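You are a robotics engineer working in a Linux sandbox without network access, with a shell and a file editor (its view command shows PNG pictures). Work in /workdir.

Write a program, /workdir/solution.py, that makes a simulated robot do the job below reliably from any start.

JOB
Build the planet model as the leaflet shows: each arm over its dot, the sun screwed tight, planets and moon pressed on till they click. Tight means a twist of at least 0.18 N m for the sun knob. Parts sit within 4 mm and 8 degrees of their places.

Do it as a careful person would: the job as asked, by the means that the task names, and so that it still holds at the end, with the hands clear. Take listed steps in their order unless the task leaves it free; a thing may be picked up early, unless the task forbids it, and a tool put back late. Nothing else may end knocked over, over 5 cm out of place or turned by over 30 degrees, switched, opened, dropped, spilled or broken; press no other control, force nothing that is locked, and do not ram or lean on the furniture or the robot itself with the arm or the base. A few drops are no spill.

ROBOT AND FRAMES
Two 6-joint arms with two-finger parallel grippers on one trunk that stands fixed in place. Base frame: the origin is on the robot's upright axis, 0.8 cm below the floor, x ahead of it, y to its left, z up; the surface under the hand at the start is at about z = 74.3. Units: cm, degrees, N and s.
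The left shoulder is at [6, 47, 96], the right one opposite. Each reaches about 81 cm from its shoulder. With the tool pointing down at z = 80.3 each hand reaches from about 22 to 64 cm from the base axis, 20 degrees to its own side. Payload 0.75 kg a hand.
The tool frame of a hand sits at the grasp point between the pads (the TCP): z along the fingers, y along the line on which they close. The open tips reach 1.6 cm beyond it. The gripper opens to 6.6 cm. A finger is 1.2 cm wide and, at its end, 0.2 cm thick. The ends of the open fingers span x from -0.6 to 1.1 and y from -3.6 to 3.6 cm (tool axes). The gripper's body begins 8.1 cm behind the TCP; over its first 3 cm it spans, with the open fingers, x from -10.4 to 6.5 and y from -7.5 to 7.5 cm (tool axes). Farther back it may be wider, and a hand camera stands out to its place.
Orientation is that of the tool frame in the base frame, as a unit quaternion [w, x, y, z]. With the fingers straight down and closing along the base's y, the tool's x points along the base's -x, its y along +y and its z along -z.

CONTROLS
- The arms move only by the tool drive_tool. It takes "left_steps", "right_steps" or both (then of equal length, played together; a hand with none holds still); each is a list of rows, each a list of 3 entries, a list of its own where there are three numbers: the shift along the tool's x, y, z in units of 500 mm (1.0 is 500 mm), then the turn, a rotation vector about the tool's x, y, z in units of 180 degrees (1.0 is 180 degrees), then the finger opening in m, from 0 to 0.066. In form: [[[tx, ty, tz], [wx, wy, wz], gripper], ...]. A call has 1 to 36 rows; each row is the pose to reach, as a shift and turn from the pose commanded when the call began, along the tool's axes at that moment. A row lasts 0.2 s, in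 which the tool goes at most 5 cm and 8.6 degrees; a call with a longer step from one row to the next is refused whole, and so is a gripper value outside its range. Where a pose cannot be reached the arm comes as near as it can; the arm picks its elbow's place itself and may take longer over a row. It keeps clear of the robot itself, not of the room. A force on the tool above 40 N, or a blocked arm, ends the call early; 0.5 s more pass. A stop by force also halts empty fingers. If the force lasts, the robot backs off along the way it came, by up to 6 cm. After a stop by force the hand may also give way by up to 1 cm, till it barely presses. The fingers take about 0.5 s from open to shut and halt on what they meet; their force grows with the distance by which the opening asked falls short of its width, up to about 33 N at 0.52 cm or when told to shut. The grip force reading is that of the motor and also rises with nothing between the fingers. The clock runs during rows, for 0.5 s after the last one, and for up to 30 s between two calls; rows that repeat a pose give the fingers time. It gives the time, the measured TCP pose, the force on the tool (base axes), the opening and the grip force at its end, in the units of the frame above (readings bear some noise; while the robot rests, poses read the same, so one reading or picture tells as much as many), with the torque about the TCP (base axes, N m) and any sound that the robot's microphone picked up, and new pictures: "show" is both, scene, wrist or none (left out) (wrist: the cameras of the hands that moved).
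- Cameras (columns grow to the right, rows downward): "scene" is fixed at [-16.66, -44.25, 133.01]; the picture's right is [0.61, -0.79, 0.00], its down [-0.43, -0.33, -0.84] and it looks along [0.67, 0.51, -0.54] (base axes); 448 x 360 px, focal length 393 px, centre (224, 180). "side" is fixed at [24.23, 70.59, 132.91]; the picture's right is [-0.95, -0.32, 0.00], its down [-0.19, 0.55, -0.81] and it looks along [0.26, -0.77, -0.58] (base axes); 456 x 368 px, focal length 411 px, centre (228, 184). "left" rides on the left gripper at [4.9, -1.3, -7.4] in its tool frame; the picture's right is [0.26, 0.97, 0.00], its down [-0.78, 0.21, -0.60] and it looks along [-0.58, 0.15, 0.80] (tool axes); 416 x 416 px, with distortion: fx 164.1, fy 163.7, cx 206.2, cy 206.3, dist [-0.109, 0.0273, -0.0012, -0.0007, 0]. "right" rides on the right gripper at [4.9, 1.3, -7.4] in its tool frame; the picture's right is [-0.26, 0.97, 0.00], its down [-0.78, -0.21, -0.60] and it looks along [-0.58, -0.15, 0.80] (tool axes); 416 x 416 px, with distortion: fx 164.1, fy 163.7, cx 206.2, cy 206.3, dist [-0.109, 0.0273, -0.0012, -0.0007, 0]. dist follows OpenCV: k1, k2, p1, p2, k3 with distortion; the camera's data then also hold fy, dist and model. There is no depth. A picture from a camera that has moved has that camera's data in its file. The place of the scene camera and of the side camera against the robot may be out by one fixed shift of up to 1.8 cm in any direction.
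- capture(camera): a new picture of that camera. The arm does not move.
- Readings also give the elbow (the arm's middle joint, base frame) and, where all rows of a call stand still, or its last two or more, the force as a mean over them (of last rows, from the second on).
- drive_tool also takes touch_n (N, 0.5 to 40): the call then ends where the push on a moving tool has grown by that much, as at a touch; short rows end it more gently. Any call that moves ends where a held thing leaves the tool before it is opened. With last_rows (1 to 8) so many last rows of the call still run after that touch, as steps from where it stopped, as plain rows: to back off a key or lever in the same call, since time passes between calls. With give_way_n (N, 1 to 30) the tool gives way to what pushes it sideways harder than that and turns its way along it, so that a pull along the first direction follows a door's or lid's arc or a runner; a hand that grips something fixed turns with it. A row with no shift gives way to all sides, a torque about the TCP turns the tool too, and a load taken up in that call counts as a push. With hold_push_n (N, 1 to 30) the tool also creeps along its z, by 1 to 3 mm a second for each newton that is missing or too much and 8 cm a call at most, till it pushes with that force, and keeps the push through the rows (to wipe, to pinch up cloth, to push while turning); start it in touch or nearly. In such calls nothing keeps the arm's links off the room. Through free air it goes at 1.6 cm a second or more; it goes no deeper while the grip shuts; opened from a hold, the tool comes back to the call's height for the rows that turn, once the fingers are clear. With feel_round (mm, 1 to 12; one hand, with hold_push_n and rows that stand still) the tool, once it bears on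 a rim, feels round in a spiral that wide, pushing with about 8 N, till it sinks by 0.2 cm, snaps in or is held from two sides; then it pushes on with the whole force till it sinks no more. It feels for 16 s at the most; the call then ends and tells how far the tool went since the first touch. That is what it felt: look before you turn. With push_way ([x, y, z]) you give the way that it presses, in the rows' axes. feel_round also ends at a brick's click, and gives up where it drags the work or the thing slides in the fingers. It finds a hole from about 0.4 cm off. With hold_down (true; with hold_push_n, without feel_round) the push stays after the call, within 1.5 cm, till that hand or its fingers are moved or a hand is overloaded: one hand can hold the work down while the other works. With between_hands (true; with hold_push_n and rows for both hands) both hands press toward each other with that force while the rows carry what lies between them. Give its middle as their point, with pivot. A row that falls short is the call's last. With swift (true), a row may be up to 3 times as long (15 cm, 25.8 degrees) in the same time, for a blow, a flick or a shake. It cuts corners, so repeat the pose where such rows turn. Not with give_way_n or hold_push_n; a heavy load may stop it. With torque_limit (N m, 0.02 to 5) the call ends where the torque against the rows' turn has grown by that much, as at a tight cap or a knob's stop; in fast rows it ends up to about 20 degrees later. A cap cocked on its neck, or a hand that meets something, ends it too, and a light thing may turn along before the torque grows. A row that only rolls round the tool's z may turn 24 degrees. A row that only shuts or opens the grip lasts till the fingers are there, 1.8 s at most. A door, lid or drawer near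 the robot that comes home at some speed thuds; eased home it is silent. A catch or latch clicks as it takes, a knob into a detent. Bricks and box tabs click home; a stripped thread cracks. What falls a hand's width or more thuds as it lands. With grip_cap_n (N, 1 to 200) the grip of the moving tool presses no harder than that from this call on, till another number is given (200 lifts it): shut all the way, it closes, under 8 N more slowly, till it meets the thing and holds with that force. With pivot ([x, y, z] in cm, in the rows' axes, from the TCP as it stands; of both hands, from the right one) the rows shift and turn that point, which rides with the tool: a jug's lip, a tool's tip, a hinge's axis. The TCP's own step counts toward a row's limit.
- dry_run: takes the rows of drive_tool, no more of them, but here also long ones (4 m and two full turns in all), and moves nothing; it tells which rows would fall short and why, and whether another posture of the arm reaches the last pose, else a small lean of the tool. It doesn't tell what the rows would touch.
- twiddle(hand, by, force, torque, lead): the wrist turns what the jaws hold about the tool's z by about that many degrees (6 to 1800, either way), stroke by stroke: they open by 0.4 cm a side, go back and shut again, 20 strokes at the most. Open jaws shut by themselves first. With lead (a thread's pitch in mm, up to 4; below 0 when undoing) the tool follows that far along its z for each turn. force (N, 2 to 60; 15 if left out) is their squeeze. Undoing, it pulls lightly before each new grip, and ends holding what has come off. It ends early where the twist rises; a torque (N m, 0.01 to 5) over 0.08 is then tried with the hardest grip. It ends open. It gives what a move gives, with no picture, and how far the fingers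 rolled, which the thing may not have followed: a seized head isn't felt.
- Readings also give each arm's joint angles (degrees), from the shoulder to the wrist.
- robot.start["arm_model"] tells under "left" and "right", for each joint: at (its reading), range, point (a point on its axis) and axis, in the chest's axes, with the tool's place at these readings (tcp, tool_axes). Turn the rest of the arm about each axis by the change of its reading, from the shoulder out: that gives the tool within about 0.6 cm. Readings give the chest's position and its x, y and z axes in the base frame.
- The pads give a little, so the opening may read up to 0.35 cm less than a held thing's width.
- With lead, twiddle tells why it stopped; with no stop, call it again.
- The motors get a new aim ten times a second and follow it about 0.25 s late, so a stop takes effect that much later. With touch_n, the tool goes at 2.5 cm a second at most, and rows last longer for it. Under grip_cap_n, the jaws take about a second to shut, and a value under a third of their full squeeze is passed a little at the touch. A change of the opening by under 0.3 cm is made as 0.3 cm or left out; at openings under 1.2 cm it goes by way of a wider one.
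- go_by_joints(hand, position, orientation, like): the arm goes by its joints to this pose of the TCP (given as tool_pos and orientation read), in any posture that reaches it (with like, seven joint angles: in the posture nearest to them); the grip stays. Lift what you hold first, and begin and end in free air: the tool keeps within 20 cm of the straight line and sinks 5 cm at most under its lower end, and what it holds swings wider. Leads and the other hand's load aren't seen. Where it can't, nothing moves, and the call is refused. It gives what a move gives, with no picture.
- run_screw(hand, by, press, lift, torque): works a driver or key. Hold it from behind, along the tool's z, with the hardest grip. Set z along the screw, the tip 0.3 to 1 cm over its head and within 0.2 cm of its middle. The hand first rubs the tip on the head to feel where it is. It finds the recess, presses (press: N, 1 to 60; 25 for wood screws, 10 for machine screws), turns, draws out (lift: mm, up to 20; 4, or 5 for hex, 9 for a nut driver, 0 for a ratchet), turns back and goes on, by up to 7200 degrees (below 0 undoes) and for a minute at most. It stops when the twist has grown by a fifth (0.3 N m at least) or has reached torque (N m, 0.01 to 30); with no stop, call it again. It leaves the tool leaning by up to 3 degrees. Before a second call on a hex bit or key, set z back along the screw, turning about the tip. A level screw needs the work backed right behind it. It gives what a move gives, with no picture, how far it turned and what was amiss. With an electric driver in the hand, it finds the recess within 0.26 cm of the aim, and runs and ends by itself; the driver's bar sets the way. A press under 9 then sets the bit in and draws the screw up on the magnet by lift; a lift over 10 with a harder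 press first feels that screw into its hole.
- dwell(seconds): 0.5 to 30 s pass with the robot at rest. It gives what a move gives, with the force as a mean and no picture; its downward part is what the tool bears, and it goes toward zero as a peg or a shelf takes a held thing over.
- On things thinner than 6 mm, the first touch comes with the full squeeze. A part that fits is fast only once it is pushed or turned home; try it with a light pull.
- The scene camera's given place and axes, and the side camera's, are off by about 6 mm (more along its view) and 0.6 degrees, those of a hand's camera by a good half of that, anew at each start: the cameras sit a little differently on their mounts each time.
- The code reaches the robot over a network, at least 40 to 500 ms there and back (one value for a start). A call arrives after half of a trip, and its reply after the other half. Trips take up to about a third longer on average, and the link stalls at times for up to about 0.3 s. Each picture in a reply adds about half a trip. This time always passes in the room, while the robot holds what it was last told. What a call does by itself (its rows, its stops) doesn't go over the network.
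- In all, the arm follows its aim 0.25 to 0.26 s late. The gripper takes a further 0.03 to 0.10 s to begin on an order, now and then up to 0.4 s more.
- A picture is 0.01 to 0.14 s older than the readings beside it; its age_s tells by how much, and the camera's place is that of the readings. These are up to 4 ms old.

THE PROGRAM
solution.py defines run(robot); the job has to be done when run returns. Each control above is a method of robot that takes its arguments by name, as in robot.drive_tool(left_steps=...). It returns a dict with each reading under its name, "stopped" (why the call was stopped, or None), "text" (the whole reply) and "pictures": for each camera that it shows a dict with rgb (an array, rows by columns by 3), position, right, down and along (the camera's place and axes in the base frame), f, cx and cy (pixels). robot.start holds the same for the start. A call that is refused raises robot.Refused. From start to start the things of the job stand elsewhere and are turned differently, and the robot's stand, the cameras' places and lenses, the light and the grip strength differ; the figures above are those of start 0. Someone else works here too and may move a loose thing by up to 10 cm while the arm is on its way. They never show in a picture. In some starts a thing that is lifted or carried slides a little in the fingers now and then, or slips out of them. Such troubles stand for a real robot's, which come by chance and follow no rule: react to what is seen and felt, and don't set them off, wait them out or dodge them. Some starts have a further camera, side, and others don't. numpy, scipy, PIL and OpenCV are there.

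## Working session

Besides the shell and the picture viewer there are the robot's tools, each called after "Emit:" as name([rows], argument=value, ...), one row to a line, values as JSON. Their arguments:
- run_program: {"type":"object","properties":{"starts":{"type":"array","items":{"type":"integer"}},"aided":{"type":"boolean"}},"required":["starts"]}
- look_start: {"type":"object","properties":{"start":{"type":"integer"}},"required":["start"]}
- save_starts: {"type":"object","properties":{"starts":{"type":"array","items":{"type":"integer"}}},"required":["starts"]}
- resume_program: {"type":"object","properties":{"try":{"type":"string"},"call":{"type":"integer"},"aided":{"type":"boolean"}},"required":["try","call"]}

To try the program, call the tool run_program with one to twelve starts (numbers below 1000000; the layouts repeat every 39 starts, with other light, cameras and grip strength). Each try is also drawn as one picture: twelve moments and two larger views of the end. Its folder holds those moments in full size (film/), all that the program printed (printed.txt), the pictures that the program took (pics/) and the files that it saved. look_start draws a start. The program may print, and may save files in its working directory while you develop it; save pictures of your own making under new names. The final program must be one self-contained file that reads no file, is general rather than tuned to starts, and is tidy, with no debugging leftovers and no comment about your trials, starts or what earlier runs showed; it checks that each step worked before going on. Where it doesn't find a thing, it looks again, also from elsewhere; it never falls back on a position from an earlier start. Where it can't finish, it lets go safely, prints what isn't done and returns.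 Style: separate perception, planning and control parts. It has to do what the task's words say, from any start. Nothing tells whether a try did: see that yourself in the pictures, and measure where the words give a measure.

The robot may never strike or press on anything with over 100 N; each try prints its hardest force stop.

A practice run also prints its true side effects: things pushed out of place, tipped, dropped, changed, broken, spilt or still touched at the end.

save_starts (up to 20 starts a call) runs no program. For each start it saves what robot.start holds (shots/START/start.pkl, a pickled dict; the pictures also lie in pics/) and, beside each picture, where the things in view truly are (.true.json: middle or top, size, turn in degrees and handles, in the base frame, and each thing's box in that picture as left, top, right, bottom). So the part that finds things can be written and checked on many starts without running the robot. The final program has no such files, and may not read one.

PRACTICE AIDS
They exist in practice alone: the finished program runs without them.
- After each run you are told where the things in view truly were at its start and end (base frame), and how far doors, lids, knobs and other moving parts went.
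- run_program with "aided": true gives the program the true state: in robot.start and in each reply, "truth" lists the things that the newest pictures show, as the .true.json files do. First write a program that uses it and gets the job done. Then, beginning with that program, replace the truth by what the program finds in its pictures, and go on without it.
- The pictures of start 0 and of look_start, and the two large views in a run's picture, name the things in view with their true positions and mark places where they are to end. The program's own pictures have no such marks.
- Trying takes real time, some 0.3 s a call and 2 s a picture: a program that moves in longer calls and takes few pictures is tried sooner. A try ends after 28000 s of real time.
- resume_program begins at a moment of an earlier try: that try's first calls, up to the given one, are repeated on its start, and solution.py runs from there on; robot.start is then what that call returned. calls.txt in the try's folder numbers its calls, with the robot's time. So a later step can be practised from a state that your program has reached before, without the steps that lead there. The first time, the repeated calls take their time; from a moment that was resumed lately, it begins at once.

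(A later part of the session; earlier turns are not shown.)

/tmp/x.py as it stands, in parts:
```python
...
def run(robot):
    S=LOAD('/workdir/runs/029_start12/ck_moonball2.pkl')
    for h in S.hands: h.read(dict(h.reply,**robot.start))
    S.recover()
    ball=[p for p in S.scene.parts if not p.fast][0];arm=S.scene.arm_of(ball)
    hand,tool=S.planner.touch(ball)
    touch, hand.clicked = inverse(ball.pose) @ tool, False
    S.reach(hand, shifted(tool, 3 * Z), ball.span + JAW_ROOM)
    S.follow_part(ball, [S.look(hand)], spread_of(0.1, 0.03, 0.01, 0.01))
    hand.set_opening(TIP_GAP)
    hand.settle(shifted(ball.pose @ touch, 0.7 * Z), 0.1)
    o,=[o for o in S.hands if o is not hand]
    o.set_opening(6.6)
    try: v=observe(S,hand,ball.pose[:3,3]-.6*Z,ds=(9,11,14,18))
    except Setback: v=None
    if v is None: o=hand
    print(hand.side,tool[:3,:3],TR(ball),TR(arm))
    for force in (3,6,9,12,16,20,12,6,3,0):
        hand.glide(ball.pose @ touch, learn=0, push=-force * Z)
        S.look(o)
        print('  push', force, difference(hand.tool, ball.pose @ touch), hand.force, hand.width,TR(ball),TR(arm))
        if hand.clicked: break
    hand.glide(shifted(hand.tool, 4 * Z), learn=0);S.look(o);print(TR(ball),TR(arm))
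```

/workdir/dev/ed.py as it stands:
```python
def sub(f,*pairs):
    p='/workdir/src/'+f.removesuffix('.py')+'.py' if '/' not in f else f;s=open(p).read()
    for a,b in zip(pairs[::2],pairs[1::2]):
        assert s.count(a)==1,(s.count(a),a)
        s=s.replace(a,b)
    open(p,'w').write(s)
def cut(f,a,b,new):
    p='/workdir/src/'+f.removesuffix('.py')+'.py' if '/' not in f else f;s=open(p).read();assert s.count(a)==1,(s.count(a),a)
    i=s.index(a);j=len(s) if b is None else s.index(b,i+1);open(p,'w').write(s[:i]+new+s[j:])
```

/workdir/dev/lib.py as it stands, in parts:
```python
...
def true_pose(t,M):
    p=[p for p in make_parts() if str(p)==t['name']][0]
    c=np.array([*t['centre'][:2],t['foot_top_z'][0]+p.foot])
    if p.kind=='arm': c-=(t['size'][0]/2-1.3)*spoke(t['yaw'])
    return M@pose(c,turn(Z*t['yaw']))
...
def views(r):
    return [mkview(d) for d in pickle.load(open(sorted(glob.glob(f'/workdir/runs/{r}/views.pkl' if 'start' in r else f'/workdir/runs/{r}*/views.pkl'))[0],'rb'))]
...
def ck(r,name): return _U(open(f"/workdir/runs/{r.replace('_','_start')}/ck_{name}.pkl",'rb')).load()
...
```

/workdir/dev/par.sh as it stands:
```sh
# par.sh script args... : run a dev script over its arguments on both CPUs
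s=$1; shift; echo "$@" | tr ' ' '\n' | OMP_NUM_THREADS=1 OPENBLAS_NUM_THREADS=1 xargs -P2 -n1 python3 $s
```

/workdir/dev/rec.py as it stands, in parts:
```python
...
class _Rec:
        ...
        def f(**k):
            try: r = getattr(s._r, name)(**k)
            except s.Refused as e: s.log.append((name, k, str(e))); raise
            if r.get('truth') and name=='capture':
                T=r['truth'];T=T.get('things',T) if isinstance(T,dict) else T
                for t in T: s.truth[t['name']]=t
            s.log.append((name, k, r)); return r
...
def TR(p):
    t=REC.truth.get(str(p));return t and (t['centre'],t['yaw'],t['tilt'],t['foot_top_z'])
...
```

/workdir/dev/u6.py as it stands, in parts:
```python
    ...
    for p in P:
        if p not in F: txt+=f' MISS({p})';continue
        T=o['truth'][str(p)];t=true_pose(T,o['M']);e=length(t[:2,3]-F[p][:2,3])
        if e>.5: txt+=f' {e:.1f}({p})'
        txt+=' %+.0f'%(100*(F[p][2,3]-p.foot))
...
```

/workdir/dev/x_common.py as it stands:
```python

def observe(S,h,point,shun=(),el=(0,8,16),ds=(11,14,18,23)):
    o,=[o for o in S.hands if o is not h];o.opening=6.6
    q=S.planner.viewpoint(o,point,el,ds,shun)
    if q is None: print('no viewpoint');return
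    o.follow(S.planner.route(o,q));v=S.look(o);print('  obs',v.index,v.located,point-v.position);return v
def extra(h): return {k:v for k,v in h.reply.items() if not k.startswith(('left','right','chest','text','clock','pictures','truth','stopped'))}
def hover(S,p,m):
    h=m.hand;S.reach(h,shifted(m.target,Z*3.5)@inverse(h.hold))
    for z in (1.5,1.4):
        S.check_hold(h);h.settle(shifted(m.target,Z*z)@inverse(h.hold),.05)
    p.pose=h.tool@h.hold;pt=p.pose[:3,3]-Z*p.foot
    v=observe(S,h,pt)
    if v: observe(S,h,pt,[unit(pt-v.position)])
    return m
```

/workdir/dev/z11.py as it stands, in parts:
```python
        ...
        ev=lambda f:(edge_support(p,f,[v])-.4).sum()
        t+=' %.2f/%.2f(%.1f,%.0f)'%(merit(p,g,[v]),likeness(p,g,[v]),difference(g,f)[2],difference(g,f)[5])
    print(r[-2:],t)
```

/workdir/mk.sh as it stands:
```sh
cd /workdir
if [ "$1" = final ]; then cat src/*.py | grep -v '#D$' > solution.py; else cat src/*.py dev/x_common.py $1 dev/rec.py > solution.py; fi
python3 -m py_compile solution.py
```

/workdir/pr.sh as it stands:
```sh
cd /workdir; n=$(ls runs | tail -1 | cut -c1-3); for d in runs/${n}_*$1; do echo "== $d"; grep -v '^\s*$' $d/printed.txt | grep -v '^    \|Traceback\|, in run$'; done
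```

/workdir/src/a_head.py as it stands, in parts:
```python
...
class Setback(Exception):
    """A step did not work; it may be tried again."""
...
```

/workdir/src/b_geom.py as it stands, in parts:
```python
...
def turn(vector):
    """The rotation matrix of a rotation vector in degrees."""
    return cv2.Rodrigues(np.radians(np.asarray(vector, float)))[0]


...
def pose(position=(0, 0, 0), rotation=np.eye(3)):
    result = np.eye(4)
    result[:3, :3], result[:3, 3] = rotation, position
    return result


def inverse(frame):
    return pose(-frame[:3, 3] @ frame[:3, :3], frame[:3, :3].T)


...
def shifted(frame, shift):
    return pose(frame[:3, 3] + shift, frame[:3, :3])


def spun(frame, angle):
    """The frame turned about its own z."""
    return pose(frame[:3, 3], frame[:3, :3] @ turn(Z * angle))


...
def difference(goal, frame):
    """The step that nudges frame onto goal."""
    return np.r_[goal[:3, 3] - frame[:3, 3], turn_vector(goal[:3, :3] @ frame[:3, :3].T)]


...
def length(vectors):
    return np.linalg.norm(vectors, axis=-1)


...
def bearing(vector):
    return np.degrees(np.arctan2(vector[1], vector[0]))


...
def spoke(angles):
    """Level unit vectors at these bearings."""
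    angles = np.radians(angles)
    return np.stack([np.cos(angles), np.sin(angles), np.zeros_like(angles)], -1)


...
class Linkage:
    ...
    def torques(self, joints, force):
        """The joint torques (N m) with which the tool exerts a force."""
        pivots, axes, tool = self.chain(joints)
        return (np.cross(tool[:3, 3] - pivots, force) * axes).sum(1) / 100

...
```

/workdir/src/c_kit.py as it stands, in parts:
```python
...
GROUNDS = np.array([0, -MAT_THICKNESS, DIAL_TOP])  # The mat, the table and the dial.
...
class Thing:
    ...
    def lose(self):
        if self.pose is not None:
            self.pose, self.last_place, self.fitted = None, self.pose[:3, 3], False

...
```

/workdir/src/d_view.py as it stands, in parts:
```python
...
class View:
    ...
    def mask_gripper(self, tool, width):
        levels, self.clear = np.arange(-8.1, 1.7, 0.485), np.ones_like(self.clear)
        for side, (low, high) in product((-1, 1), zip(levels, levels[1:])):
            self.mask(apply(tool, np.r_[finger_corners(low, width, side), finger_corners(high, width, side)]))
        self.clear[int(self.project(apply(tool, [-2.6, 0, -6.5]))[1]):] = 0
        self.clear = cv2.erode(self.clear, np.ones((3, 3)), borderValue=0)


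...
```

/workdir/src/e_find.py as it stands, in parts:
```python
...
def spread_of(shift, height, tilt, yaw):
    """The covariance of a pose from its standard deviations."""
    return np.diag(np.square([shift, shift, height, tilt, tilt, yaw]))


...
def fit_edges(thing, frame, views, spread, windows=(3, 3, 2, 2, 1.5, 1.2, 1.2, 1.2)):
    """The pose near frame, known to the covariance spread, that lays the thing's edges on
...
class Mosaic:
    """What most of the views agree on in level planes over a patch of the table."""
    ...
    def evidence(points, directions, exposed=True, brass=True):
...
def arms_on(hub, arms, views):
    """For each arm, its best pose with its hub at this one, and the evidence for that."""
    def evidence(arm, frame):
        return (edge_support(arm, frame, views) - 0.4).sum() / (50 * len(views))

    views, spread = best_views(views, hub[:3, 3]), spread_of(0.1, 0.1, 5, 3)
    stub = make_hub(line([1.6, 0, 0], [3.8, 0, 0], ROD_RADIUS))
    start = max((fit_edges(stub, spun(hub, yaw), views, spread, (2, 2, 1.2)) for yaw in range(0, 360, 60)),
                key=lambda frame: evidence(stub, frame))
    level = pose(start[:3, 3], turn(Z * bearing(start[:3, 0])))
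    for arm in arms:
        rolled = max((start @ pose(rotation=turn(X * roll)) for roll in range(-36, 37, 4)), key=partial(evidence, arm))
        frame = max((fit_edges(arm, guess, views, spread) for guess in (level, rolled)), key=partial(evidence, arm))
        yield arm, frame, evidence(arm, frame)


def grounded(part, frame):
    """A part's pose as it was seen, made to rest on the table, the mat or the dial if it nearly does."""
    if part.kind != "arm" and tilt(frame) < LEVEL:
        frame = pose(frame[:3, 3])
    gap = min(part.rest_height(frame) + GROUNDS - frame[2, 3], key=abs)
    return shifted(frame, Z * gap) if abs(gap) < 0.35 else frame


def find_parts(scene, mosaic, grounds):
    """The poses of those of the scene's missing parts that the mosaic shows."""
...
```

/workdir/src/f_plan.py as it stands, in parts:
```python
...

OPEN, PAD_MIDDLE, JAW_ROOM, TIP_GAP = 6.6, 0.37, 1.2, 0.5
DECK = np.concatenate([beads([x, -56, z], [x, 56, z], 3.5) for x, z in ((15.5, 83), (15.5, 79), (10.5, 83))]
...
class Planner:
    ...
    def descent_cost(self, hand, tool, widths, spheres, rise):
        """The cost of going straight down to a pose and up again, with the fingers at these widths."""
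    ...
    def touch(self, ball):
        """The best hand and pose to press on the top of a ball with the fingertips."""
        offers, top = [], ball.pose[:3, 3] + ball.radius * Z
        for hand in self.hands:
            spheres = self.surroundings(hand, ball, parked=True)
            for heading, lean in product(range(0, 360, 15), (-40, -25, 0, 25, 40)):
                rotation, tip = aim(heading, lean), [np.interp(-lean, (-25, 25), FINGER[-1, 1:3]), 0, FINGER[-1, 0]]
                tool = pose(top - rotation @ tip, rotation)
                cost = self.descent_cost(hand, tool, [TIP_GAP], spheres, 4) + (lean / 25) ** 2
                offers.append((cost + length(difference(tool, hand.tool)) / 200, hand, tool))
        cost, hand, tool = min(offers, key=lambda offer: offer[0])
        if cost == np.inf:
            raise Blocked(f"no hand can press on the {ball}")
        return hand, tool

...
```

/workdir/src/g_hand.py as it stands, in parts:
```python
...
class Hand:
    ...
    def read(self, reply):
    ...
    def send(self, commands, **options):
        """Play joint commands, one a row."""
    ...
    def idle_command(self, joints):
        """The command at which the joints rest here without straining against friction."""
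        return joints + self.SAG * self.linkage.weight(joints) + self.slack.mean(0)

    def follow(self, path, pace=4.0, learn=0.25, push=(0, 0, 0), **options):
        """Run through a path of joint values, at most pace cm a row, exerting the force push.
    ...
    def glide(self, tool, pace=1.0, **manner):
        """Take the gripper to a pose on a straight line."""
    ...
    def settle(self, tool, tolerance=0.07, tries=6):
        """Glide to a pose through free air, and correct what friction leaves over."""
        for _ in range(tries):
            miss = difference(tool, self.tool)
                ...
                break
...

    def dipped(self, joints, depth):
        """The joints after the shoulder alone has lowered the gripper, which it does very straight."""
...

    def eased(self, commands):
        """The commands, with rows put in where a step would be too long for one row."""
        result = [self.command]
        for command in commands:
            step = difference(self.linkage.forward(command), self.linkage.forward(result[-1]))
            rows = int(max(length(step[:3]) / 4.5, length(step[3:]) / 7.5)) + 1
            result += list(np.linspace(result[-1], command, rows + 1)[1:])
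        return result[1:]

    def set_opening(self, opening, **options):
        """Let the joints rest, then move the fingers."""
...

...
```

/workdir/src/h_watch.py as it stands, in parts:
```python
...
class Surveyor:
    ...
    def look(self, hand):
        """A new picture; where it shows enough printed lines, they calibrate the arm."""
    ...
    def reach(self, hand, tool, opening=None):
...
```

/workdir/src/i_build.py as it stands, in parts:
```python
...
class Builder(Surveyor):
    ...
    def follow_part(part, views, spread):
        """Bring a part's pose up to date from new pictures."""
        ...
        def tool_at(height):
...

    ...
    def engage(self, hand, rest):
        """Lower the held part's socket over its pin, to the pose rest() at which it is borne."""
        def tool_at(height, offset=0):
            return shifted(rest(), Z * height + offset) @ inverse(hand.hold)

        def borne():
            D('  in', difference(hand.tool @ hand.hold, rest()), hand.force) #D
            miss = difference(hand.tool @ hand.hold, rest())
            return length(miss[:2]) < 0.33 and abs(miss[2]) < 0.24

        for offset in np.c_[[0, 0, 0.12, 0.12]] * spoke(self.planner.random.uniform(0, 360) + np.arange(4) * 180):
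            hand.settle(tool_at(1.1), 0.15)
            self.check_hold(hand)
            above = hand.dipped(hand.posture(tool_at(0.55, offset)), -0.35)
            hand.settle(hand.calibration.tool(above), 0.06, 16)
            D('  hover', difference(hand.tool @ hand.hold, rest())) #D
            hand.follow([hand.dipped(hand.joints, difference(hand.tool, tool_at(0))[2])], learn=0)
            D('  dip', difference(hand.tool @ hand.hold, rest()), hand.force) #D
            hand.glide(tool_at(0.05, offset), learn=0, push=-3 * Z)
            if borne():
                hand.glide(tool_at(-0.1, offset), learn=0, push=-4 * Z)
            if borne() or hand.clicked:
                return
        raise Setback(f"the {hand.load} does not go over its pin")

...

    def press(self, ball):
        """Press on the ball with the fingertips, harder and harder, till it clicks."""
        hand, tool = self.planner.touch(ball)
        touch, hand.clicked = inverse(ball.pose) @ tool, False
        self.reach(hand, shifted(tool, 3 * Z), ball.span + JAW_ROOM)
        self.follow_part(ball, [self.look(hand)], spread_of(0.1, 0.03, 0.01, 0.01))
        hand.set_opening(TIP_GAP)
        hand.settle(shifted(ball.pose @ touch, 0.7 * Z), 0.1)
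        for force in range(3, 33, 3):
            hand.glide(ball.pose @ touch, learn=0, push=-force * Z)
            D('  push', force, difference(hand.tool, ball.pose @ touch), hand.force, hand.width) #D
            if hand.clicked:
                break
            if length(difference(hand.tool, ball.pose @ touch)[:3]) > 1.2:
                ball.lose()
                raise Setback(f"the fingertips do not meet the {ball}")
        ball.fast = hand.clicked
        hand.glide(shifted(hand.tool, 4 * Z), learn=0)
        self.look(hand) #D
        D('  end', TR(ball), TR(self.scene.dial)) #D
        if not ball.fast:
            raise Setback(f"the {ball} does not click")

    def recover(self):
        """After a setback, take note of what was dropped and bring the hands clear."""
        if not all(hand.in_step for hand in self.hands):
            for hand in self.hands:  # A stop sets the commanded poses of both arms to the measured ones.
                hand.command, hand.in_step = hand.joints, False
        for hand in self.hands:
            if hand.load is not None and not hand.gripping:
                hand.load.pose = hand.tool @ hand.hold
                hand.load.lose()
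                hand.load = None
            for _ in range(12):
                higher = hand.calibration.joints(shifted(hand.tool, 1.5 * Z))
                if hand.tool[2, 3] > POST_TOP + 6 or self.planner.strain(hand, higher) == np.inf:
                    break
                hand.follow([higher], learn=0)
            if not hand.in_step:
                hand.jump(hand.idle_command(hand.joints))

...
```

```bash
cd /workdir; python - <<'E'
s=open('/tmp/x.py').read()
i=s.index("    o,=[o for")
s=s[:i]+'''    o=hand
    for force in (4,8,12):
        hand.glide(ball.pose @ touch, learn=0, push=-force * Z)
        S.look(o);print('  push', force, difference(hand.tool, ball.pose @ touch), hand.force, hand.width,TR(ball))
        if hand.clicked: break
    for force,a in ((10,0),(10,90),(13,45),(13,135),(16,0),(16,90),(19,45),(19,135)):
        for k in (1,-1):
          if not hand.clicked:
            hand.glide(shifted(ball.pose @ touch,.25*k*spoke(a)),.06, learn=0, push=-force * Z)
            S.look(o);print('  rock', force,a,k, difference(hand.tool, ball.pose @ touch), hand.force, hand.width,TR(ball))
    hand.glide(shifted(hand.tool, 4 * Z), learn=0);S.look(o);print(TR(ball),TR(arm))
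'''
open('/tmp/x.py','w').write(s)
E
sh mk.sh /tmp/x.py
```

```text
(no output)
```

Emit:
resume_program(try="029_start12", call=770, aided=true)

```text
start 12: the program ran to its end; ended at 1281 s after 25 calls; force stops 1, the hardest at 40 N; side effects: none; picture: runs/032_start12/film.png
truly, at the start (base frame, cm): star dial middle [48.0, 3.8, 80.0], turned -85.0 degrees; saturn arm middle [31.1, 12.4, 78.4], turned 93.0 degrees; jupiter arm middle [32.3, -20.5, 77.8], turned -63.0 degrees; mars arm middle [35.7, 30.8, 77.4], turned 132.0 degrees; earth arm middle [45.6, -12.5, 76.4], turned -179.0 degrees; venus arm middle [44.5, 31.3, 76.0], turned -77.0 degrees; mercury arm middle [51.0, -20.3, 75.4], turned 139.0 degrees; spacer collar middle [50.9, 31.0, 74.3], turned 91.0 degrees; saturn ball middle [45.7, 23.8, 75.1], turned 11.0 degrees; jupiter ball middle [59.3, -12.4, 75.4], turned -65.0 degrees; mars ball middle [52.8, 20.4, 74.7], turned 172.0 degrees; earth ball middle [63.6, -28.0, 74.9], turned -176.0 degrees; moon ball middle [58.5, -23.1, 74.5], turned 172.0 degrees; venus ball middle [27.2, 34.3, 74.8], turned -8.0 degrees; mercury ball middle [39.4, -29.4, 74.6], turned -96.0 degrees; sun knob middle [32.3, -10.3, 75.8], turned 25.0 degrees
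truly, at the end (base frame, cm): star dial middle [47.4, 4.0, 80.0], turned -84.0 degrees; saturn arm middle [46.9, 9.3, 81.3], turned 96.0 degrees; jupiter arm middle [47.9, -0.6, 81.9], turned -84.0 degrees; mars arm middle [50.5, 6.1, 82.5], turned 35.0 degrees; earth arm middle [43.7, 1.4, 83.2], turned -145.0 degrees; venus arm middle [49.4, 3.1, 83.8], turned -25.0 degrees; mercury arm middle [46.1, 4.6, 84.5], turned 155.0 degrees; spacer collar middle [47.4, 4.0, 84.6], turned 16.0 degrees; saturn ball middle [45.7, 23.8, 75.1], turned 11.0 degrees; jupiter ball middle [59.3, -12.4, 75.4], turned -65.0 degrees; mars ball middle [54.2, 8.8, 86.7], turned -153.0 degrees; earth ball middle [63.6, -28.0, 74.9], turned -176.0 degrees; moon ball middle [39.4, -1.7, 86.4], turned -158.0 degrees; venus ball middle [52.1, 1.8, 86.8], turned -159.0 degrees; mercury ball middle [43.9, 5.6, 86.5], turned -18.0 degrees; sun knob middle [47.4, 4.0, 87.4], turned -25.0 degrees
```

```bash
cd /workdir && sh pr.sh | cut -c1-260
```

```text
== runs/032_start12
  !! None stopped in row 1 (right hand): the force on the tool passed its limit at 40 N (the readings are from after the stop); the commanded pose is now the measured one
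  !! None stopped in row 1 (right hand): the force on the tool passed its limit at 40 N (the readings are from after the stop); the commanded pose is now the measured one
  fit 0 True [-0.01  0.02 -0.    0.   -0.   -0.  ]
  push 4 [-0.01  0.24  0.17  0.39 -0.01 -0.43] [ 3.8  7.  15. ] 0.44 ([39.4, -1.6, 86.5], -158.0, 3, [85.6, 87.4])
  push 8 [-0.03  0.22  0.16  0.38  0.11  0.06] [-3.  -2.4 14.1] 0.44 ([39.4, -1.6, 86.5], -157.0, 3, [85.6, 87.4])
  !! snap None
  push 12 [-0.05  0.18  0.05  0.4   0.22  0.01] [-6.  -6.5 18.6] 0.46 ([39.4, -1.7, 86.4], -158.0, 2, [85.5, 87.2])
([39.4, -1.7, 86.4], -158.0, 0, [85.6, 87.2]) ([43.7, 1.4, 83.2], -145.0, 0, [80.1, 86.2])
real 37 cpu 1 views 5
```

```bash
cd /workdir; sed -i 's/for force in (4,8,12):/for force in (3,6,9,12,16):/' /tmp/x.py; sh mk.sh /tmp/x.py
```

```text
(no output)
```

Emit:
resume_program(try="029_start12", call=770, aided=true)

```text
start 12: the program ran to its end; ended at 1318 s after 60 calls; force stops 1, the hardest at 40 N; side effects: none; picture: runs/033_start12/film.png
truly, at the start (base frame, cm): star dial middle [48.0, 3.8, 80.0], turned -85.0 degrees; saturn arm middle [31.1, 12.4, 78.4], turned 93.0 degrees; jupiter arm middle [32.3, -20.5, 77.8], turned -63.0 degrees; mars arm middle [35.7, 30.8, 77.4], turned 132.0 degrees; earth arm middle [45.6, -12.5, 76.4], turned -179.0 degrees; venus arm middle [44.5, 31.3, 76.0], turned -77.0 degrees; mercury arm middle [51.0, -20.3, 75.4], turned 139.0 degrees; spacer collar middle [50.9, 31.0, 74.3], turned 91.0 degrees; saturn ball middle [45.7, 23.8, 75.1], turned 11.0 degrees; jupiter ball middle [59.3, -12.4, 75.4], turned -65.0 degrees; mars ball middle [52.8, 20.4, 74.7], turned 172.0 degrees; earth ball middle [63.6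, -28.0, 74.9], turned -176.0 degrees; moon ball middle [58.5, -23.1, 74.5], turned 172.0 degrees; venus ball middle [27.2, 34.3, 74.8], turned -8.0 degrees; mercury ball middle [39.4, -29.4, 74.6], turned -96.0 degrees; sun knob middle [32.3, -10.3, 75.8], turned 25.0 degrees
truly, at the end (base frame, cm): star dial middle [47.4, 4.0, 80.0], turned -84.0 degrees; saturn arm middle [46.9, 9.4, 81.3], turned 95.0 degrees; jupiter arm middle [47.9, -0.5, 81.9], turned -84.0 degrees; mars arm middle [50.5, 6.2, 82.5], turned 35.0 degrees; earth arm middle [43.7, 1.5, 83.1], turned -145.0 degrees; venus arm middle [49.4, 3.1, 83.8], turned -25.0 degrees; mercury arm middle [46.1, 4.6, 84.4], turned 155.0 degrees; spacer collar middle [47.4, 4.0, 84.6], turned 15.0 degrees; saturn ball middle [45.7, 23.8, 75.1], turned 11.0 degrees; jupiter ball middle [59.3, -12.4, 75.4], turned -65.0 degrees; mars ball middle [54.3, 8.8, 86.7], turned -153.0 degrees; earth ball middle [63.6, -28.0, 74.9], turned -176.0 degrees; moon ball middle [39.4, -1.6, 86.5], turned -160.0 degrees; venus ball middle [52.1, 1.8, 86.8], turned -159.0 degrees; mercury ball middle [44.0, 5.6, 86.5], turned -18.0 degrees; sun knob middle [47.4, 4.0, 87.4], turned -25.0 degrees
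```

```bash
cd /workdir && sh pr.sh | grep -v "stopped in row" | cut -c1-260
```

```text
== runs/033_start12
  fit 0 True [-0.03  0.05 -0.    0.    0.    0.  ]
  push 3 [ 0.02  0.04  0.2  -0.09  0.08  0.06] [-1.6 -0.7 10.7] 0.41 ([39.5, -1.7, 86.5], -156.0, 5, [85.6, 87.4])
  push 6 [ 0.03  0.07  0.16  0.08 -0.07  0.06] [-2.8 -4.3 13.2] 0.41 ([39.4, -1.6, 86.5], -156.0, 7, [85.6, 87.4])
  push 9 [ 0.02  0.07  0.11  0.02 -0.01 -0.  ] [-6.  -8.8 16. ] 0.42 ([39.4, -1.6, 86.4], -156.0, 7, [85.5, 87.3])
  push 12 [ 0.02  0.07  0.09  0.12  0.21 -0.09] [-3.  -5.  20.4] 0.42 ([39.4, -1.6, 86.4], -156.0, 7, [85.5, 87.3])
  push 16 [0.02 0.05 0.08 0.03 0.11 0.03] [-6.  -9.8 24.1] 0.42 ([39.4, -1.7, 86.4], -156.0, 7, [85.5, 87.3])
  rock 10 0 1 [ 0.04  0.09  0.09  0.05  0.48 -0.08] [ -8.2 -11.4  15.9] 0.42 ([39.4, -1.6, 86.4], -156.0, 8, [85.5, 87.3])
  rock 10 0 -1 [-0.17 -0.02  0.19  0.2   0.09  0.09] [4.1 2.9 7.7] 0.42 ([39.4, -1.7, 86.5], -156.0, 1, [85.7, 87.3])
  rock 10 90 1 [ 0.04  0.12  0.13 -0.13  0.35  0.02] [-4.9 -6.4 16.9] 0.42 ([39.4, -1.6, 86.5], -155.0, 8, [85.5, 87.4])
  rock 10 90 -1 [-0.11 -0.02  0.19  0.28  0.11 -0.  ] [ 8.6 12.   9.5] 0.41 ([39.4, -1.7, 86.5], -156.0, 1, [85.7, 87.4])
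  rock 13 45 1 [ 0.04  0.1   0.1  -0.18  0.45 -0.03] [-5.2 -7.1 20.3] 0.42 ([39.4, -1.6, 86.4], -156.0, 8, [85.5, 87.3])
  rock 13 45 -1 [-0.17 -0.03  0.17  0.52 -0.09  0.02] [ 8.1 11.5 11.6] 0.42 ([39.4, -1.7, 86.5], -156.0, 1, [85.6, 87.3])
  rock 13 135 1 [0.02 0.11 0.09 0.06 0.2  0.01] [ -7.4 -13.1  17.7] 0.44 ([39.4, -1.6, 86.4], -155.0, 8, [85.5, 87.3])
  rock 13 135 -1 [-0.03  0.05  0.15  0.42  0.27 -0.13] [ 7.1 11.1 13.2] 0.42 ([39.4, -1.6, 86.5], -156.0, 6, [85.6, 87.4])
  rock 16 0 1 [ 0.04  0.11  0.09  0.16  0.68 -0.1 ] [-12.1 -13.4  22.4] 0.42 ([39.4, -1.6, 86.4], -156.0, 8, [85.5, 87.3])
  rock 16 0 -1 [-0.14 -0.05  0.13  0.47 -0.26 -0.24] [ 8.7  9.8 15.2] 0.44 ([39.4, -1.7, 86.5], -156.0, 4, [85.6, 87.3])
  rock 16 90 1 [ 0.01  0.09  0.08  0.22  0.21 -0.35] [ -6.6 -10.8  21.1] 0.44 ([39.4, -1.6, 86.4], -155.0, 8, [85.5, 87.3])
  rock 16 90 -1 [-0.11 -0.06  0.11  0.47  0.26 -0.14] [ 7.7 11.4 14.8] 0.44 ([39.4, -1.7, 86.4], -157.0, 5, [85.5, 87.3])
  rock 19 45 1 [ 0.03  0.13  0.08 -0.09  0.65 -0.12] [-12.7 -16.2  24.1] 0.42 ([39.4, -1.6, 86.4], -155.0, 8, [85.5, 87.3])
  rock 19 45 -1 [-0.08 -0.09  0.09  0.42  0.01 -0.01] [ 8.3 11.3 17. ] 0.44 ([39.4, -1.7, 86.4], -157.0, 6, [85.5, 87.3])
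  rock 19 135 1 [-0.    0.07  0.06  0.23  0.24 -0.38] [ -7.9 -14.5  23.3] 0.44 ([39.4, -1.6, 86.4], -156.0, 7, [85.5, 87.3])
  rock 19 135 -1 [-0.01 -0.02  0.06  0.43  0.4  -0.01] [-1.  -0.7 20.7] 0.44 ([39.4, -1.6, 86.4], -157.0, 7, [85.5, 87.3])
([39.4, -1.6, 86.5], -160.0, 0, [85.7, 87.3]) ([43.7, 1.5, 83.1], -145.0, 0, [80.1, 86.2])
real 212 cpu 3 views 23
```

```bash
cd /workdir; python - <<'E'
s=open('/tmp/x.py').read()
i=s.index("    o=hand")
s=s[:i]+'''    o=hand
    for top in (6,6,6,6,24,24,24):
        hand.settle(shifted(ball.pose @ touch, 0.7 * Z), 0.07)
        hand.follow([hand.dipped(hand.joints,difference(hand.tool,ball.pose@touch)[2]-0.1)],learn=0)
        S.look(o);print('  touch', difference(hand.tool, ball.pose @ touch), hand.force, hand.width,TR(ball))
        for force in range(6,top+1,6):
            q=hand.joints
            hand.send([hand.idle_command(hand.dipped(q,.6))+hand.COMPLIANCE*hand.linkage.torques(q,-f*Z) for f in (force-3,force)])
            S.look(o);print('     push', force, difference(hand.tool, ball.pose @ touch), hand.force, hand.joints-q,TR(ball))
            if hand.clicked: return
        hand.follow([hand.dipped(hand.joints,-0.8)],learn=0)
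'''
open('/tmp/x.py','w').write(s.replace("'     push","'   push"))
E
sh mk.sh /tmp/x.py
```

```text
(no output)
```

Emit:
resume_program(try="029_start12", call=770, aided=true)

```text
start 12: the program ran to its end; ended at 1326 s after 84 calls; force stops 1, the hardest at 40 N; side effects: planets moon is still touched; picture: runs/034_start12/film.png
truly, at the start (base frame, cm): star dial middle [48.0, 3.8, 80.0], turned -85.0 degrees; saturn arm middle [31.1, 12.4, 78.4], turned 93.0 degrees; jupiter arm middle [32.3, -20.5, 77.8], turned -63.0 degrees; mars arm middle [35.7, 30.8, 77.4], turned 132.0 degrees; earth arm middle [45.6, -12.5, 76.4], turned -179.0 degrees; venus arm middle [44.5, 31.3, 76.0], turned -77.0 degrees; mercury arm middle [51.0, -20.3, 75.4], turned 139.0 degrees; spacer collar middle [50.9, 31.0, 74.3], turned 91.0 degrees; saturn ball middle [45.7, 23.8, 75.1], turned 11.0 degrees; jupiter ball middle [59.3, -12.4, 75.4], turned -65.0 degrees; mars ball middle [52.8, 20.4, 74.7], turned 172.0 degrees; earth ball middle [63.6, -28.0, 74.9], turned -176.0 degrees; moon ball middle [58.5, -23.1, 74.5], turned 172.0 degrees; venus ball middle [27.2, 34.3, 74.8], turned -8.0 degrees; mercury ball middle [39.4, -29.4, 74.6], turned -96.0 degrees; sun knob middle [32.3, -10.3, 75.8], turned 25.0 degrees
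truly, at the end (base frame, cm): star dial middle [47.4, 4.0, 80.0], turned -84.0 degrees; saturn arm middle [46.9, 9.3, 81.3], turned 95.0 degrees; jupiter arm middle [47.9, -0.6, 81.9], turned -84.0 degrees; mars arm middle [50.5, 6.1, 82.5], turned 35.0 degrees; earth arm middle [43.7, 1.4, 83.1], turned -145.0 degrees; venus arm middle [49.4, 3.1, 83.8], turned -25.0 degrees; mercury arm middle [46.0, 4.6, 84.4], turned 155.0 degrees; spacer collar middle [47.4, 4.0, 84.6], turned 15.0 degrees; saturn ball middle [45.7, 23.8, 75.1], turned 11.0 degrees; jupiter ball middle [59.3, -12.4, 75.4], turned -65.0 degrees; mars ball middle [54.2, 8.8, 86.7], turned -153.0 degrees; earth ball middle [63.6, -28.0, 74.9], turned -176.0 degrees; moon ball middle [39.4, -1.6, 86.4], turned -155.0 degrees; venus ball middle [52.1, 1.8, 86.8], turned -159.0 degrees; mercury ball middle [43.9, 5.6, 86.5], turned -18.0 degrees; sun knob middle [47.4, 4.0, 87.4], turned -25.0 degrees
```

```bash
cd /workdir && sh pr.sh | grep -v "stopped in row" | cut -c1-260
```

```text
== runs/034_start12
  fit 0 True [-0.03  0.06 -0.    0.    0.    0.  ]
  touch [ 0.    0.08  0.22 -0.13  0.39  0.13] [-1.6 -1.8  5. ] 0.42 ([39.4, -1.7, 86.5], -156.0, 1, [85.7, 87.4])
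   push 6 [ 0.01  0.11  0.2  -0.04  0.32  0.13] [ 3.3  6.5 10.9] [-0.   -0.08  0.2  -0.   -0.21  0.  ] ([39.4, -1.7, 86.5], -156.0, 1, [85.7, 87.4])
  touch [-0.03 -0.02  0.23 -0.1   0.21  0.13] [-4.4 -6.8  3.6] 0.42 ([39.4, -1.7, 86.5], -156.0, 0, [85.7, 87.4])
   push 6 [-0.02  0.01  0.21  0.02  0.11  0.15] [1.  1.6 9.5] [ 0.01 -0.1   0.22  0.01 -0.28  0.  ] ([39.4, -1.6, 86.5], -156.0, 1, [85.7, 87.4])
  touch [-0.07 -0.01  0.23 -0.44  0.51 -0.12] [ -9.  -14.7   1.7] 0.42 ([39.4, -1.7, 86.5], -156.0, 0, [85.7, 87.4])
   push 6 [-0.07 -0.01  0.21 -0.42  0.49 -0.11] [-5.8 -9.4  6.3] [-0.   -0.04  0.1  -0.   -0.08  0.  ] ([39.4, -1.7, 86.5], -156.0, 0, [85.7, 87.4])
  touch [ 0.   -0.02  0.22 -0.15  0.3   0.1 ] [-3.2 -4.4  5.2] 0.42 ([39.4, -1.7, 86.5], -154.0, 0, [85.7, 87.4])
   push 6 [ 0.01 -0.01  0.22 -0.12  0.28  0.09] [-5.6 -7.2  6.5] [-0.    0.01 -0.01 -0.   -0.02  0.  ] ([39.4, -1.6, 86.5], -154.0, 0, [85.7, 87.4])
  touch [ 0.06 -0.03  0.24 -0.11  0.11  0.09] [2.  1.2 4. ] 0.42 ([39.4, -1.6, 86.5], -154.0, 1, [85.7, 87.4])
   push 6 [ 0.06 -0.03  0.23 -0.09  0.1   0.11] [3.2 5.2 9.8] [ 0.01 -0.04  0.1   0.   -0.08  0.  ] ([39.4, -1.6, 86.5], -154.0, 1, [85.7, 87.4])
   push 12 [-0.06  0.01  0.15 -0.02  0.46  0.07] [-3.1 -5.1 16.2] [-0.    0.06  0.02  0.3   0.09  0.  ] ([39.3, -1.6, 86.5], -154.0, 6, [85.6, 87.4])
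   push 18 [-0.09 -0.01  0.11 -0.07  0.92 -0.04] [ -7.7 -11.7  20.3] [-0.1   0.29 -0.48  0.3   0.52  0.  ] ([39.3, -1.6, 86.4], -154.0, 7, [85.5, 87.4])
   push 24 [-0.13 -0.02  0.08  0.08  1.2  -0.17] [ 0.7  0.1 29.4] [-0.1  -0.05  0.11  0.3   0.04  0.  ] ([39.3, -1.6, 86.4], -154.0, 7, [85.5, 87.3])
  touch [-0.07 -0.15  0.19 -0.55  0.64  0.15] [ -8.7 -10.6   1.8] 0.42 ([39.4, -1.7, 86.5], -156.0, 0, [85.7, 87.3])
   push 6 [-0.07 -0.16  0.21 -0.54  0.64  0.14] [-3.5 -5.5  7.1] [-0.   -0.04  0.06 -0.   -0.02  0.  ] ([39.4, -1.7, 86.5], -156.0, 0, [85.7, 87.3])
   push 12 [-0.06 -0.14  0.17 -0.4   0.8   0.05] [-1.5 -4.2 16. ] [-0.08  0.08 -0.09  0.21  0.02  0.  ] ([39.4, -1.6, 86.5], -156.0, 1, [85.7, 87.3])
  !! snap None
   push 18 [-0.05 -0.14  0.04 -0.47  0.99 -0.  ] [-0.3 -1.4 23. ] [-0.04  0.23 -0.23  0.08  0.15  0.  ] ([39.4, -1.6, 86.4], -155.0, 1, [85.5, 87.2])
real 140 cpu 3 views 18
```

```bash
cd /workdir; python - <<'E'
s=open('/tmp/x.py').read()
i=s.index("    o=hand")
s=s[:i]+'''    o=hand
    for k,(top,off) in enumerate([(11,.1*X),(11,-.2*X),(11,.2*Y),(11,-.2*Y),(11,0),(11,0),(18,.06*X),(18,.06*X),(18,0),(21,0)]):
        hand.settle(shifted(ball.pose @ touch, 0.7 * Z+off), 0.07)
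        hand.follow([hand.dipped(hand.joints,difference(hand.tool,ball.pose@touch)[2]-0.1)],learn=0)
        q=hand.joints;d=difference(hand.tool, ball.pose @ touch)[:3]
        hand.send([hand.idle_command(hand.dipped(q,.6))+hand.COMPLIANCE*hand.linkage.torques(q,-f*Z) for f in np.linspace(0,top,5)[1:]])
        S.look(o);print('   push', top, d,difference(hand.tool, ball.pose @ touch)[:3]-d, hand.force, hand.joints-q,TR(ball))
        if hand.clicked: return
        hand.follow([hand.dipped(hand.joints,-0.8)],learn=0)
'''
open('/tmp/x.py','w').write(s.replace("TIP_GAP","0"))
E
sh mk.sh /tmp/x.py
```

```text
(no output)
```

Emit:
resume_program(try="029_start12", call=770, aided=true)

```text
start 12: the program ran to its end; ended at 1319 s after 66 calls; force stops 1, the hardest at 40 N; side effects: planets moon is still touched; picture: runs/035_start12/film.png
truly, at the start (base frame, cm): star dial middle [48.0, 3.8, 80.0], turned -85.0 degrees; saturn arm middle [31.1, 12.4, 78.4], turned 93.0 degrees; jupiter arm middle [32.3, -20.5, 77.8], turned -63.0 degrees; mars arm middle [35.7, 30.8, 77.4], turned 132.0 degrees; earth arm middle [45.6, -12.5, 76.4], turned -179.0 degrees; venus arm middle [44.5, 31.3, 76.0], turned -77.0 degrees; mercury arm middle [51.0, -20.3, 75.4], turned 139.0 degrees; spacer collar middle [50.9, 31.0, 74.3], turned 91.0 degrees; saturn ball middle [45.7, 23.8, 75.1], turned 11.0 degrees; jupiter ball middle [59.3, -12.4, 75.4], turned -65.0 degrees; mars ball middle [52.8, 20.4, 74.7], turned 172.0 degrees; earth ball middle [63.6, -28.0, 74.9], turned -176.0 degrees; moon ball middle [58.5, -23.1, 74.5], turned 172.0 degrees; venus ball middle [27.2, 34.3, 74.8], turned -8.0 degrees; mercury ball middle [39.4,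 -29.4, 74.6], turned -96.0 degrees; sun knob middle [32.3, -10.3, 75.8], turned 25.0 degrees
truly, at the end (base frame, cm): star dial middle [47.4, 4.0, 80.0], turned -84.0 degrees; saturn arm middle [46.9, 9.3, 81.3], turned 95.0 degrees; jupiter arm middle [47.9, -0.6, 81.9], turned -84.0 degrees; mars arm middle [50.5, 6.1, 82.5], turned 35.0 degrees; earth arm middle [43.7, 1.4, 83.1], turned -145.0 degrees; venus arm middle [49.4, 3.1, 83.8], turned -25.0 degrees; mercury arm middle [46.0, 4.6, 84.4], turned 155.0 degrees; spacer collar middle [47.4, 4.0, 84.6], turned 15.0 degrees; saturn ball middle [45.7, 23.8, 75.1], turned 11.0 degrees; jupiter ball middle [59.3, -12.4, 75.4], turned -65.0 degrees; mars ball middle [54.3, 8.8, 86.7], turned -153.0 degrees; earth ball middle [63.6, -28.0, 74.9], turned -176.0 degrees; moon ball middle [39.4, -1.6, 86.4], turned -157.0 degrees; venus ball middle [52.1, 1.8, 86.8], turned -159.0 degrees; mercury ball middle [43.9, 5.6, 86.5], turned -18.0 degrees; sun knob middle [47.4, 4.0, 87.4], turned -25.0 degrees
```

```bash
cd /workdir && sh pr.sh | grep -v "stopped in row" | cut -c1-260
```

```text
== runs/035_start12
  fit 0 True [-0.03  0.04 -0.    0.    0.   -0.  ]
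   push 11 [ 0.12 -0.09  0.25] [-0.01  0.02 -0.04] [-5.  -7.1 13.4] [-0.03 -0.05  0.13 -0.01 -0.09  0.  ] ([39.4, -1.7, 86.5], -157.0, 2, [85.7, 87.3])
   push 11 [-0.1   0.08  0.23] [ 0.02  0.02 -0.03] [ 2.3  2.9 16.6] [-0.01 -0.04  0.12 -0.   -0.16  0.  ] ([39.4, -1.6, 86.5], -157.0, 1, [85.7, 87.3])
   push 11 [-0.05  0.07  0.23] [ 0.   -0.03 -0.02] [-0.9 -0.7 15. ] [-0.01 -0.03  0.11 -0.   -0.07  0.  ] ([39.4, -1.6, 86.5], -157.0, 1, [85.7, 87.3])
   push 11 [ 0.04 -0.32  0.23] [ 0.02 -0.   -0.02] [-0.8 -1.1 14.2] [-0.01 -0.05  0.1  -0.   -0.13  0.  ] ([39.4, -1.6, 86.5], -157.0, 1, [85.7, 87.3])
   push 11 [0.   0.03 0.3 ] [ 0.01 -0.   -0.09] [-2.2 -2.8 13.3] [-0.01  0.13 -0.08 -0.    0.    0.  ] ([39.4, -1.6, 86.5], -157.0, 1, [85.7, 87.3])
   push 11 [0.07 0.01 0.37] [ 0.01  0.01 -0.15] [ -6.5 -10.   12.1] [-0.01  0.37 -0.43 -0.    0.28  0.1 ] ([39.4, -1.6, 86.5], -157.0, 1, [85.7, 87.3])
  !! snap None
   push 18 [0.05 0.03 0.22] [ 0.02 -0.06 -0.13] [ -6.2 -11.   20. ] [-0.07  0.3  -0.35 -0.02  0.35  0.1 ] ([39.4, -1.6, 86.4], -157.0, 1, [85.5, 87.2])
real 125 cpu 2 views 8
```

```bash
cd /workdir/dev && cat > /tmp/e.py <<'E'
from ed import *
cut('i_build','    def press(self','    def recover(','''    def press(self, ball):
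        """Press straight down on the ball with the shut fingertips, harder each time, till it clicks."""
        hand, tool = self.planner.touch(ball)
        touch, hand.clicked = inverse(ball.pose) @ tool, False
        self.reach(hand, shifted(tool, 3 * Z), ball.span + JAW_ROOM)
        self.follow_part(ball, [self.look(hand)], spread_of(0.1, 0.03, 0.01, 0.01))
        hand.set_opening(0)
        try:
            for force in (13, 17, 21, 25):
                hand.settle(shifted(ball.pose @ touch, 0.7 * Z), 0.1)
                hand.dip(difference(hand.tool, ball.pose @ touch)[2] - 0.1)
                for share in (0.2, 1):
                    hand.bear_down(share * force)
                    D('  push %.0f' % (share * force), difference(hand.tool, ball.pose @ touch), hand.force, hand.width) #D
                    if length(difference(hand.tool, ball.pose @ touch)[:3]) > 0.8 and not hand.clicked:
                        ball.lose()
                        raise Setback(f"the fingertips do not meet the {ball}")
                hand.dip(-0.8)
                if hand.clicked:
                    return hand.glide(shifted(hand.tool, 3.5 * Z))
            raise Setback(f"the {ball} does not click")
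        finally:
            ball.fast = hand.clicked

''')
sub('i_build',"hand.follow([hand.dipped(hand.joints, difference(hand.tool, tool_at(0))[2])], learn=0)","hand.dip(difference(hand.tool, tool_at(0))[2])")
sub('g_hand','    def eased(self','''    def dip(self, depth):
        self.follow([self.dipped(self.joints, depth)], learn=0)

    def bear_down(self, force):
        """Press straight down: the shoulder drives, while the other joints are braced and stay stuck."""
        start = self.idle_command(self.dipped(self.joints, 0.6))
        self.send(np.linspace(start, start + self.COMPLIANCE * self.linkage.torques(self.joints, -force * Z), 5)[1:])

    def eased(self''')
sub('f_plan','OPEN, PAD_MIDDLE, JAW_ROOM, TIP_GAP = 6.6, 0.37, 1.2, 0.5','OPEN, PAD_MIDDLE, JAW_ROOM = 6.6, 0.37, 1.2',
'''                cost = self.descent_cost(hand, tool, [TIP_GAP], spheres, 4) + (lean / 25) ** 2
''','''                cost = (self.descent_cost(hand, tool, [0], spheres, 4) + (lean / 25) ** 2 + self.random.uniform(0, 0.3)
                        + self.descent_cost(hand, shifted(tool, 3 * Z), [ball.span + JAW_ROOM], spheres, 0))
''')
cut('e_find','    start = max((fit_edges(stub','\n\ndef grounded','''    starts = sorted((fit_edges(stub, spun(hub, yaw), views, spread, (2, 2, 1.2)) for yaw in range(0, 360, 60)),
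                    key=partial(evidence, stub))[-3:]
    for arm, start in product(arms, starts):
        level = pose(start[:3, 3], turn(Z * bearing(start[:3, 0])))
        rolled = max((start @ pose(rotation=turn(X * roll)) for roll in range(-36, 37, 4)), key=partial(evidence, arm))
        frame = max((fit_edges(arm, guess, views, spread) for guess in (level, rolled)), key=partial(evidence, arm))
        yield arm, frame, evidence(arm, frame)
''')
sub('e_find','"""For each arm, its best pose with its hub at this one, and the evidence for that."""','"""The likeliest poses of these arms with their hub at this one, and the evidence for each."""')
E
PYTHONPATH=. python /tmp/e.py; grep -n TIP_GAP ../src/*.py; ls ../tmp/sv*.pkl | tr '\n' ' '; ls ../runs | tr '\n' ' ' | cut -c1-1500
cat > z3.py <<'E'
# survey detection on the survey views of aided runs: margins between the right and the best wrong offer
from lib import *
_ao=arms_on;OFF=[]
def arms_on(*a):
    for o in _ao(*a): OFF.append(o);yield o
for r in sys.argv[1:]:
    OFF.clear();V=[v for v in views(r.replace('_','_start'))[:16] if v.located];S=ck(r,'saturnarm');sc=S.scene;t0=time.time()
    for v in V:
        h=[h for h in S.hands if h.side==v.side][0];v.mask_gripper(v.pose@inverse(h.mount),6.6)
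    T=V[-1].truth;d=T['star dial'];M=sc.dial.pose@inverse(pose([*d['centre'][:2],d['foot_top_z'][0]],turn(Z*d['yaw'])))
    for p in sc.parts: p.pose=None
    sc.clutter=np.zeros((0,4));c=sc.dial.pose[:2,3];F=find_parts(sc,Mosaic(V,c+[-30,-44],c+[36,44]),GROUNDS[:2]);txt=r
    for p in sc.parts:
        if p not in F: txt+=f' MISS({p})';continue
        t=true_pose(T[str(p)],M);e=length(t[:2,3]-F[p][:2,3])
        if e>1: txt+=f' {e:.1f}({p})'
        if p.kind=='arm':
            own=max(w for a,f,w in OFF if a is p and length(difference(f,F[p])*[1,1,1,0,0,.1])<1)
            rival=max([w for a,f,w in OFF if (a is p or length(f[:3,3]-F[p][:3,3])<1.5) and not(a is p and length(difference(f,F[p])*[1,1,1,0,0,.1])<1)],default=0)
            txt+=' %.2f/%.2f'%(own,rival)+' YAW'*int(abs(difference(t,F[p])[5])>10)
    print(txt,'%.0fs'%(time.time()-t0))
E
sh par.sh z3.py 029_7 029_0 029_11 029_12 029_14 029_16 029_18 029_28 029_30 029_35
```

```text
../tmp/sv0.pkl ../tmp/sv1.pkl ../tmp/sv10.pkl ../tmp/sv14.pkl ../tmp/sv15.pkl ../tmp/sv16.pkl ../tmp/sv18.pkl ../tmp/sv2.pkl ../tmp/sv26.pkl ../tmp/sv3.pkl ../tmp/sv30.pkl ../tmp/sv35.pkl ../tmp/sv36.pkl ../tmp/sv6.pkl 003_start10 004_start0 005_start0 005_start14 006_start0 007_start6 008_start10 008_start14 008_start15 008_start16 008_start18 008_start26 008_start30 008_start35 008_start36 008_start6 009_start10 010_start10 011_start0 012_start0 012_start1 012_start2 012_start3 013_start0 013_start1 013_start2 013_start3 014_start0 015_start0 016_start3 017_start3 018_start0 019_start0 020_start0 021_start0 022_start0 023_start0 024_start1 024_start10 024_start2 024_start3 024_start4 024_start5 024_start8 024_start9 025_start9 026_start10 027_start14 027_start15 027_start16 027_start18 027_start26 027_start30 027_start35 027_start36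 027_start6 028_start0 028_start11 028_start12 028_start14 028_start16 028_start18 028_start28 028_start30 028_start35 028_start7 029_start0 029_start11 029_start12 029_start14 029_start16 029_start18 029_start28 029_start30 029_start35 029_start7 030_start12 031_start12 032_start12 033_start12 034_start12 035_start12 Traceback (most recent call last):
  File "/workdir/dev/z3.py", line 18, in <module>
    own=max(w for a,f,w in OFF if a is p and length(difference(f,F[p])*[1,1,1,0,0,.1])<1)
ValueError: max() iterable argument is empty
Traceback (most recent call last):
  File "/workdir/dev/z3.py", line 18, in <module>
    own=max(w for a,f,w in OFF if a is p and length(difference(f,F[p])*[1,1,1,0,0,.1])<1)
ValueError: max() iterable argument is empty
Traceback (most recent call last):
  File "/workdir/dev/z3.py", line 18, in <module>
    own=max(w for a,f,w in OFF if a is p and length(difference(f,F[p])*[1,1,1,0,0,.1])<1)
ValueError: max() iterable argument is empty
Traceback (most recent call last):
  File "/workdir/dev/z3.py", line 18, in <module>
    own=max(w for a,f,w in OFF if a is p and length(difference(f,F[p])*[1,1,1,0,0,.1])<1)
ValueError: max() iterable argument is empty
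Traceback (most recent call last):
  File "/workdir/dev/z3.py", line 18, in <module>
    own=max(w for a,f,w in OFF if a is p and length(difference(f,F[p])*[1,1,1,0,0,.1])<1)
ValueError: max() iterable argument is empty
Traceback (most recent call last):
  File "/workdir/dev/z3.py", line 18, in <module>
    own=max(w for a,f,w in OFF if a is p and length(difference(f,F[p])*[1,1,1,0,0,.1])<1)
ValueError: max() iterable argument is empty
Traceback (most recent call last):
  File "/workdir/dev/z3.py", line 18, in <module>
    own=max(w for a,f,w in OFF if a is p and length(difference(f,F[p])*[1,1,1,0,0,.1])<1)
ValueError: max() iterable argument is empty
Traceback (most recent call last):
  File "/workdir/dev/z3.py", line 18, in <module>
    own=max(w for a,f,w in OFF if a is p and length(difference(f,F[p])*[1,1,1,0,0,.1])<1)
ValueError: max() iterable argument is empty
Traceback (most recent call last):
  File "/workdir/dev/z3.py", line 18, in <module>
    own=max(w for a,f,w in OFF if a is p and length(difference(f,F[p])*[1,1,1,0,0,.1])<1)
ValueError: max() iterable argument is empty
Traceback (most recent call last):
  File "/workdir/dev/z3.py", line 18, in <module>
    own=max(w for a,f,w in OFF if a is p and length(difference(f,F[p])*[1,1,1,0,0,.1])<1)
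ValueError: max() iterable argument is empty
```

```bash
cd /workdir/dev && sed -i 's/^for r in sys.argv/import lib;lib.arms_on=arms_on\nfor r in sys.argv/' z3.py && sh par.sh z3.py 029_7 029_0 029_11 029_12 029_14 029_16 029_18 029_28 029_30 029_35 2>&1 | tail -12
```

```text
029_0 1.78/1.38 1.75/1.38 1.50/1.21 1.53/1.10 1.15/0.85 0.72/0.77 35s
029_7 1.71/1.22 1.69/1.22 0.73/1.15 1.51/1.10 0.96/0.91 0.70/0.83 38s
029_11 1.64/1.22 1.57/1.22 1.35/1.15 1.17/1.03 0.90/0.88 0.65/0.71 31s
029_12 1.49/1.11 1.48/1.11 1.48/0.97 1.33/0.99 1.02/0.80 0.75/0.72 32s
029_14 1.80/1.33 1.52/1.33 1.39/1.17 1.50/1.08 1.00/0.86 0.65/0.75 33s
029_16 1.78/1.34 1.57/1.34 1.38/1.22 1.31/1.15 0.80/0.85 0.74/0.76 MISS(spacer collar) 39s
029_18 1.65/1.26 1.62/1.26 1.51/1.17 1.60/1.14 0.87/0.98 0.82/0.92 35s
029_28 1.75/1.35 1.56/1.35 1.20/1.22 1.46/1.14 0.96/0.87 0.73/0.76 35s
029_30 1.77/1.35 1.42/1.35 1.46/1.20 1.23/1.11 0.95/0.87 0.86/0.75 11.7(mercury ball) 38s
029_35 1.77/1.32 1.64/1.32 1.44/1.23 1.60/1.20 1.03/0.92 0.89/0.77 33s
```

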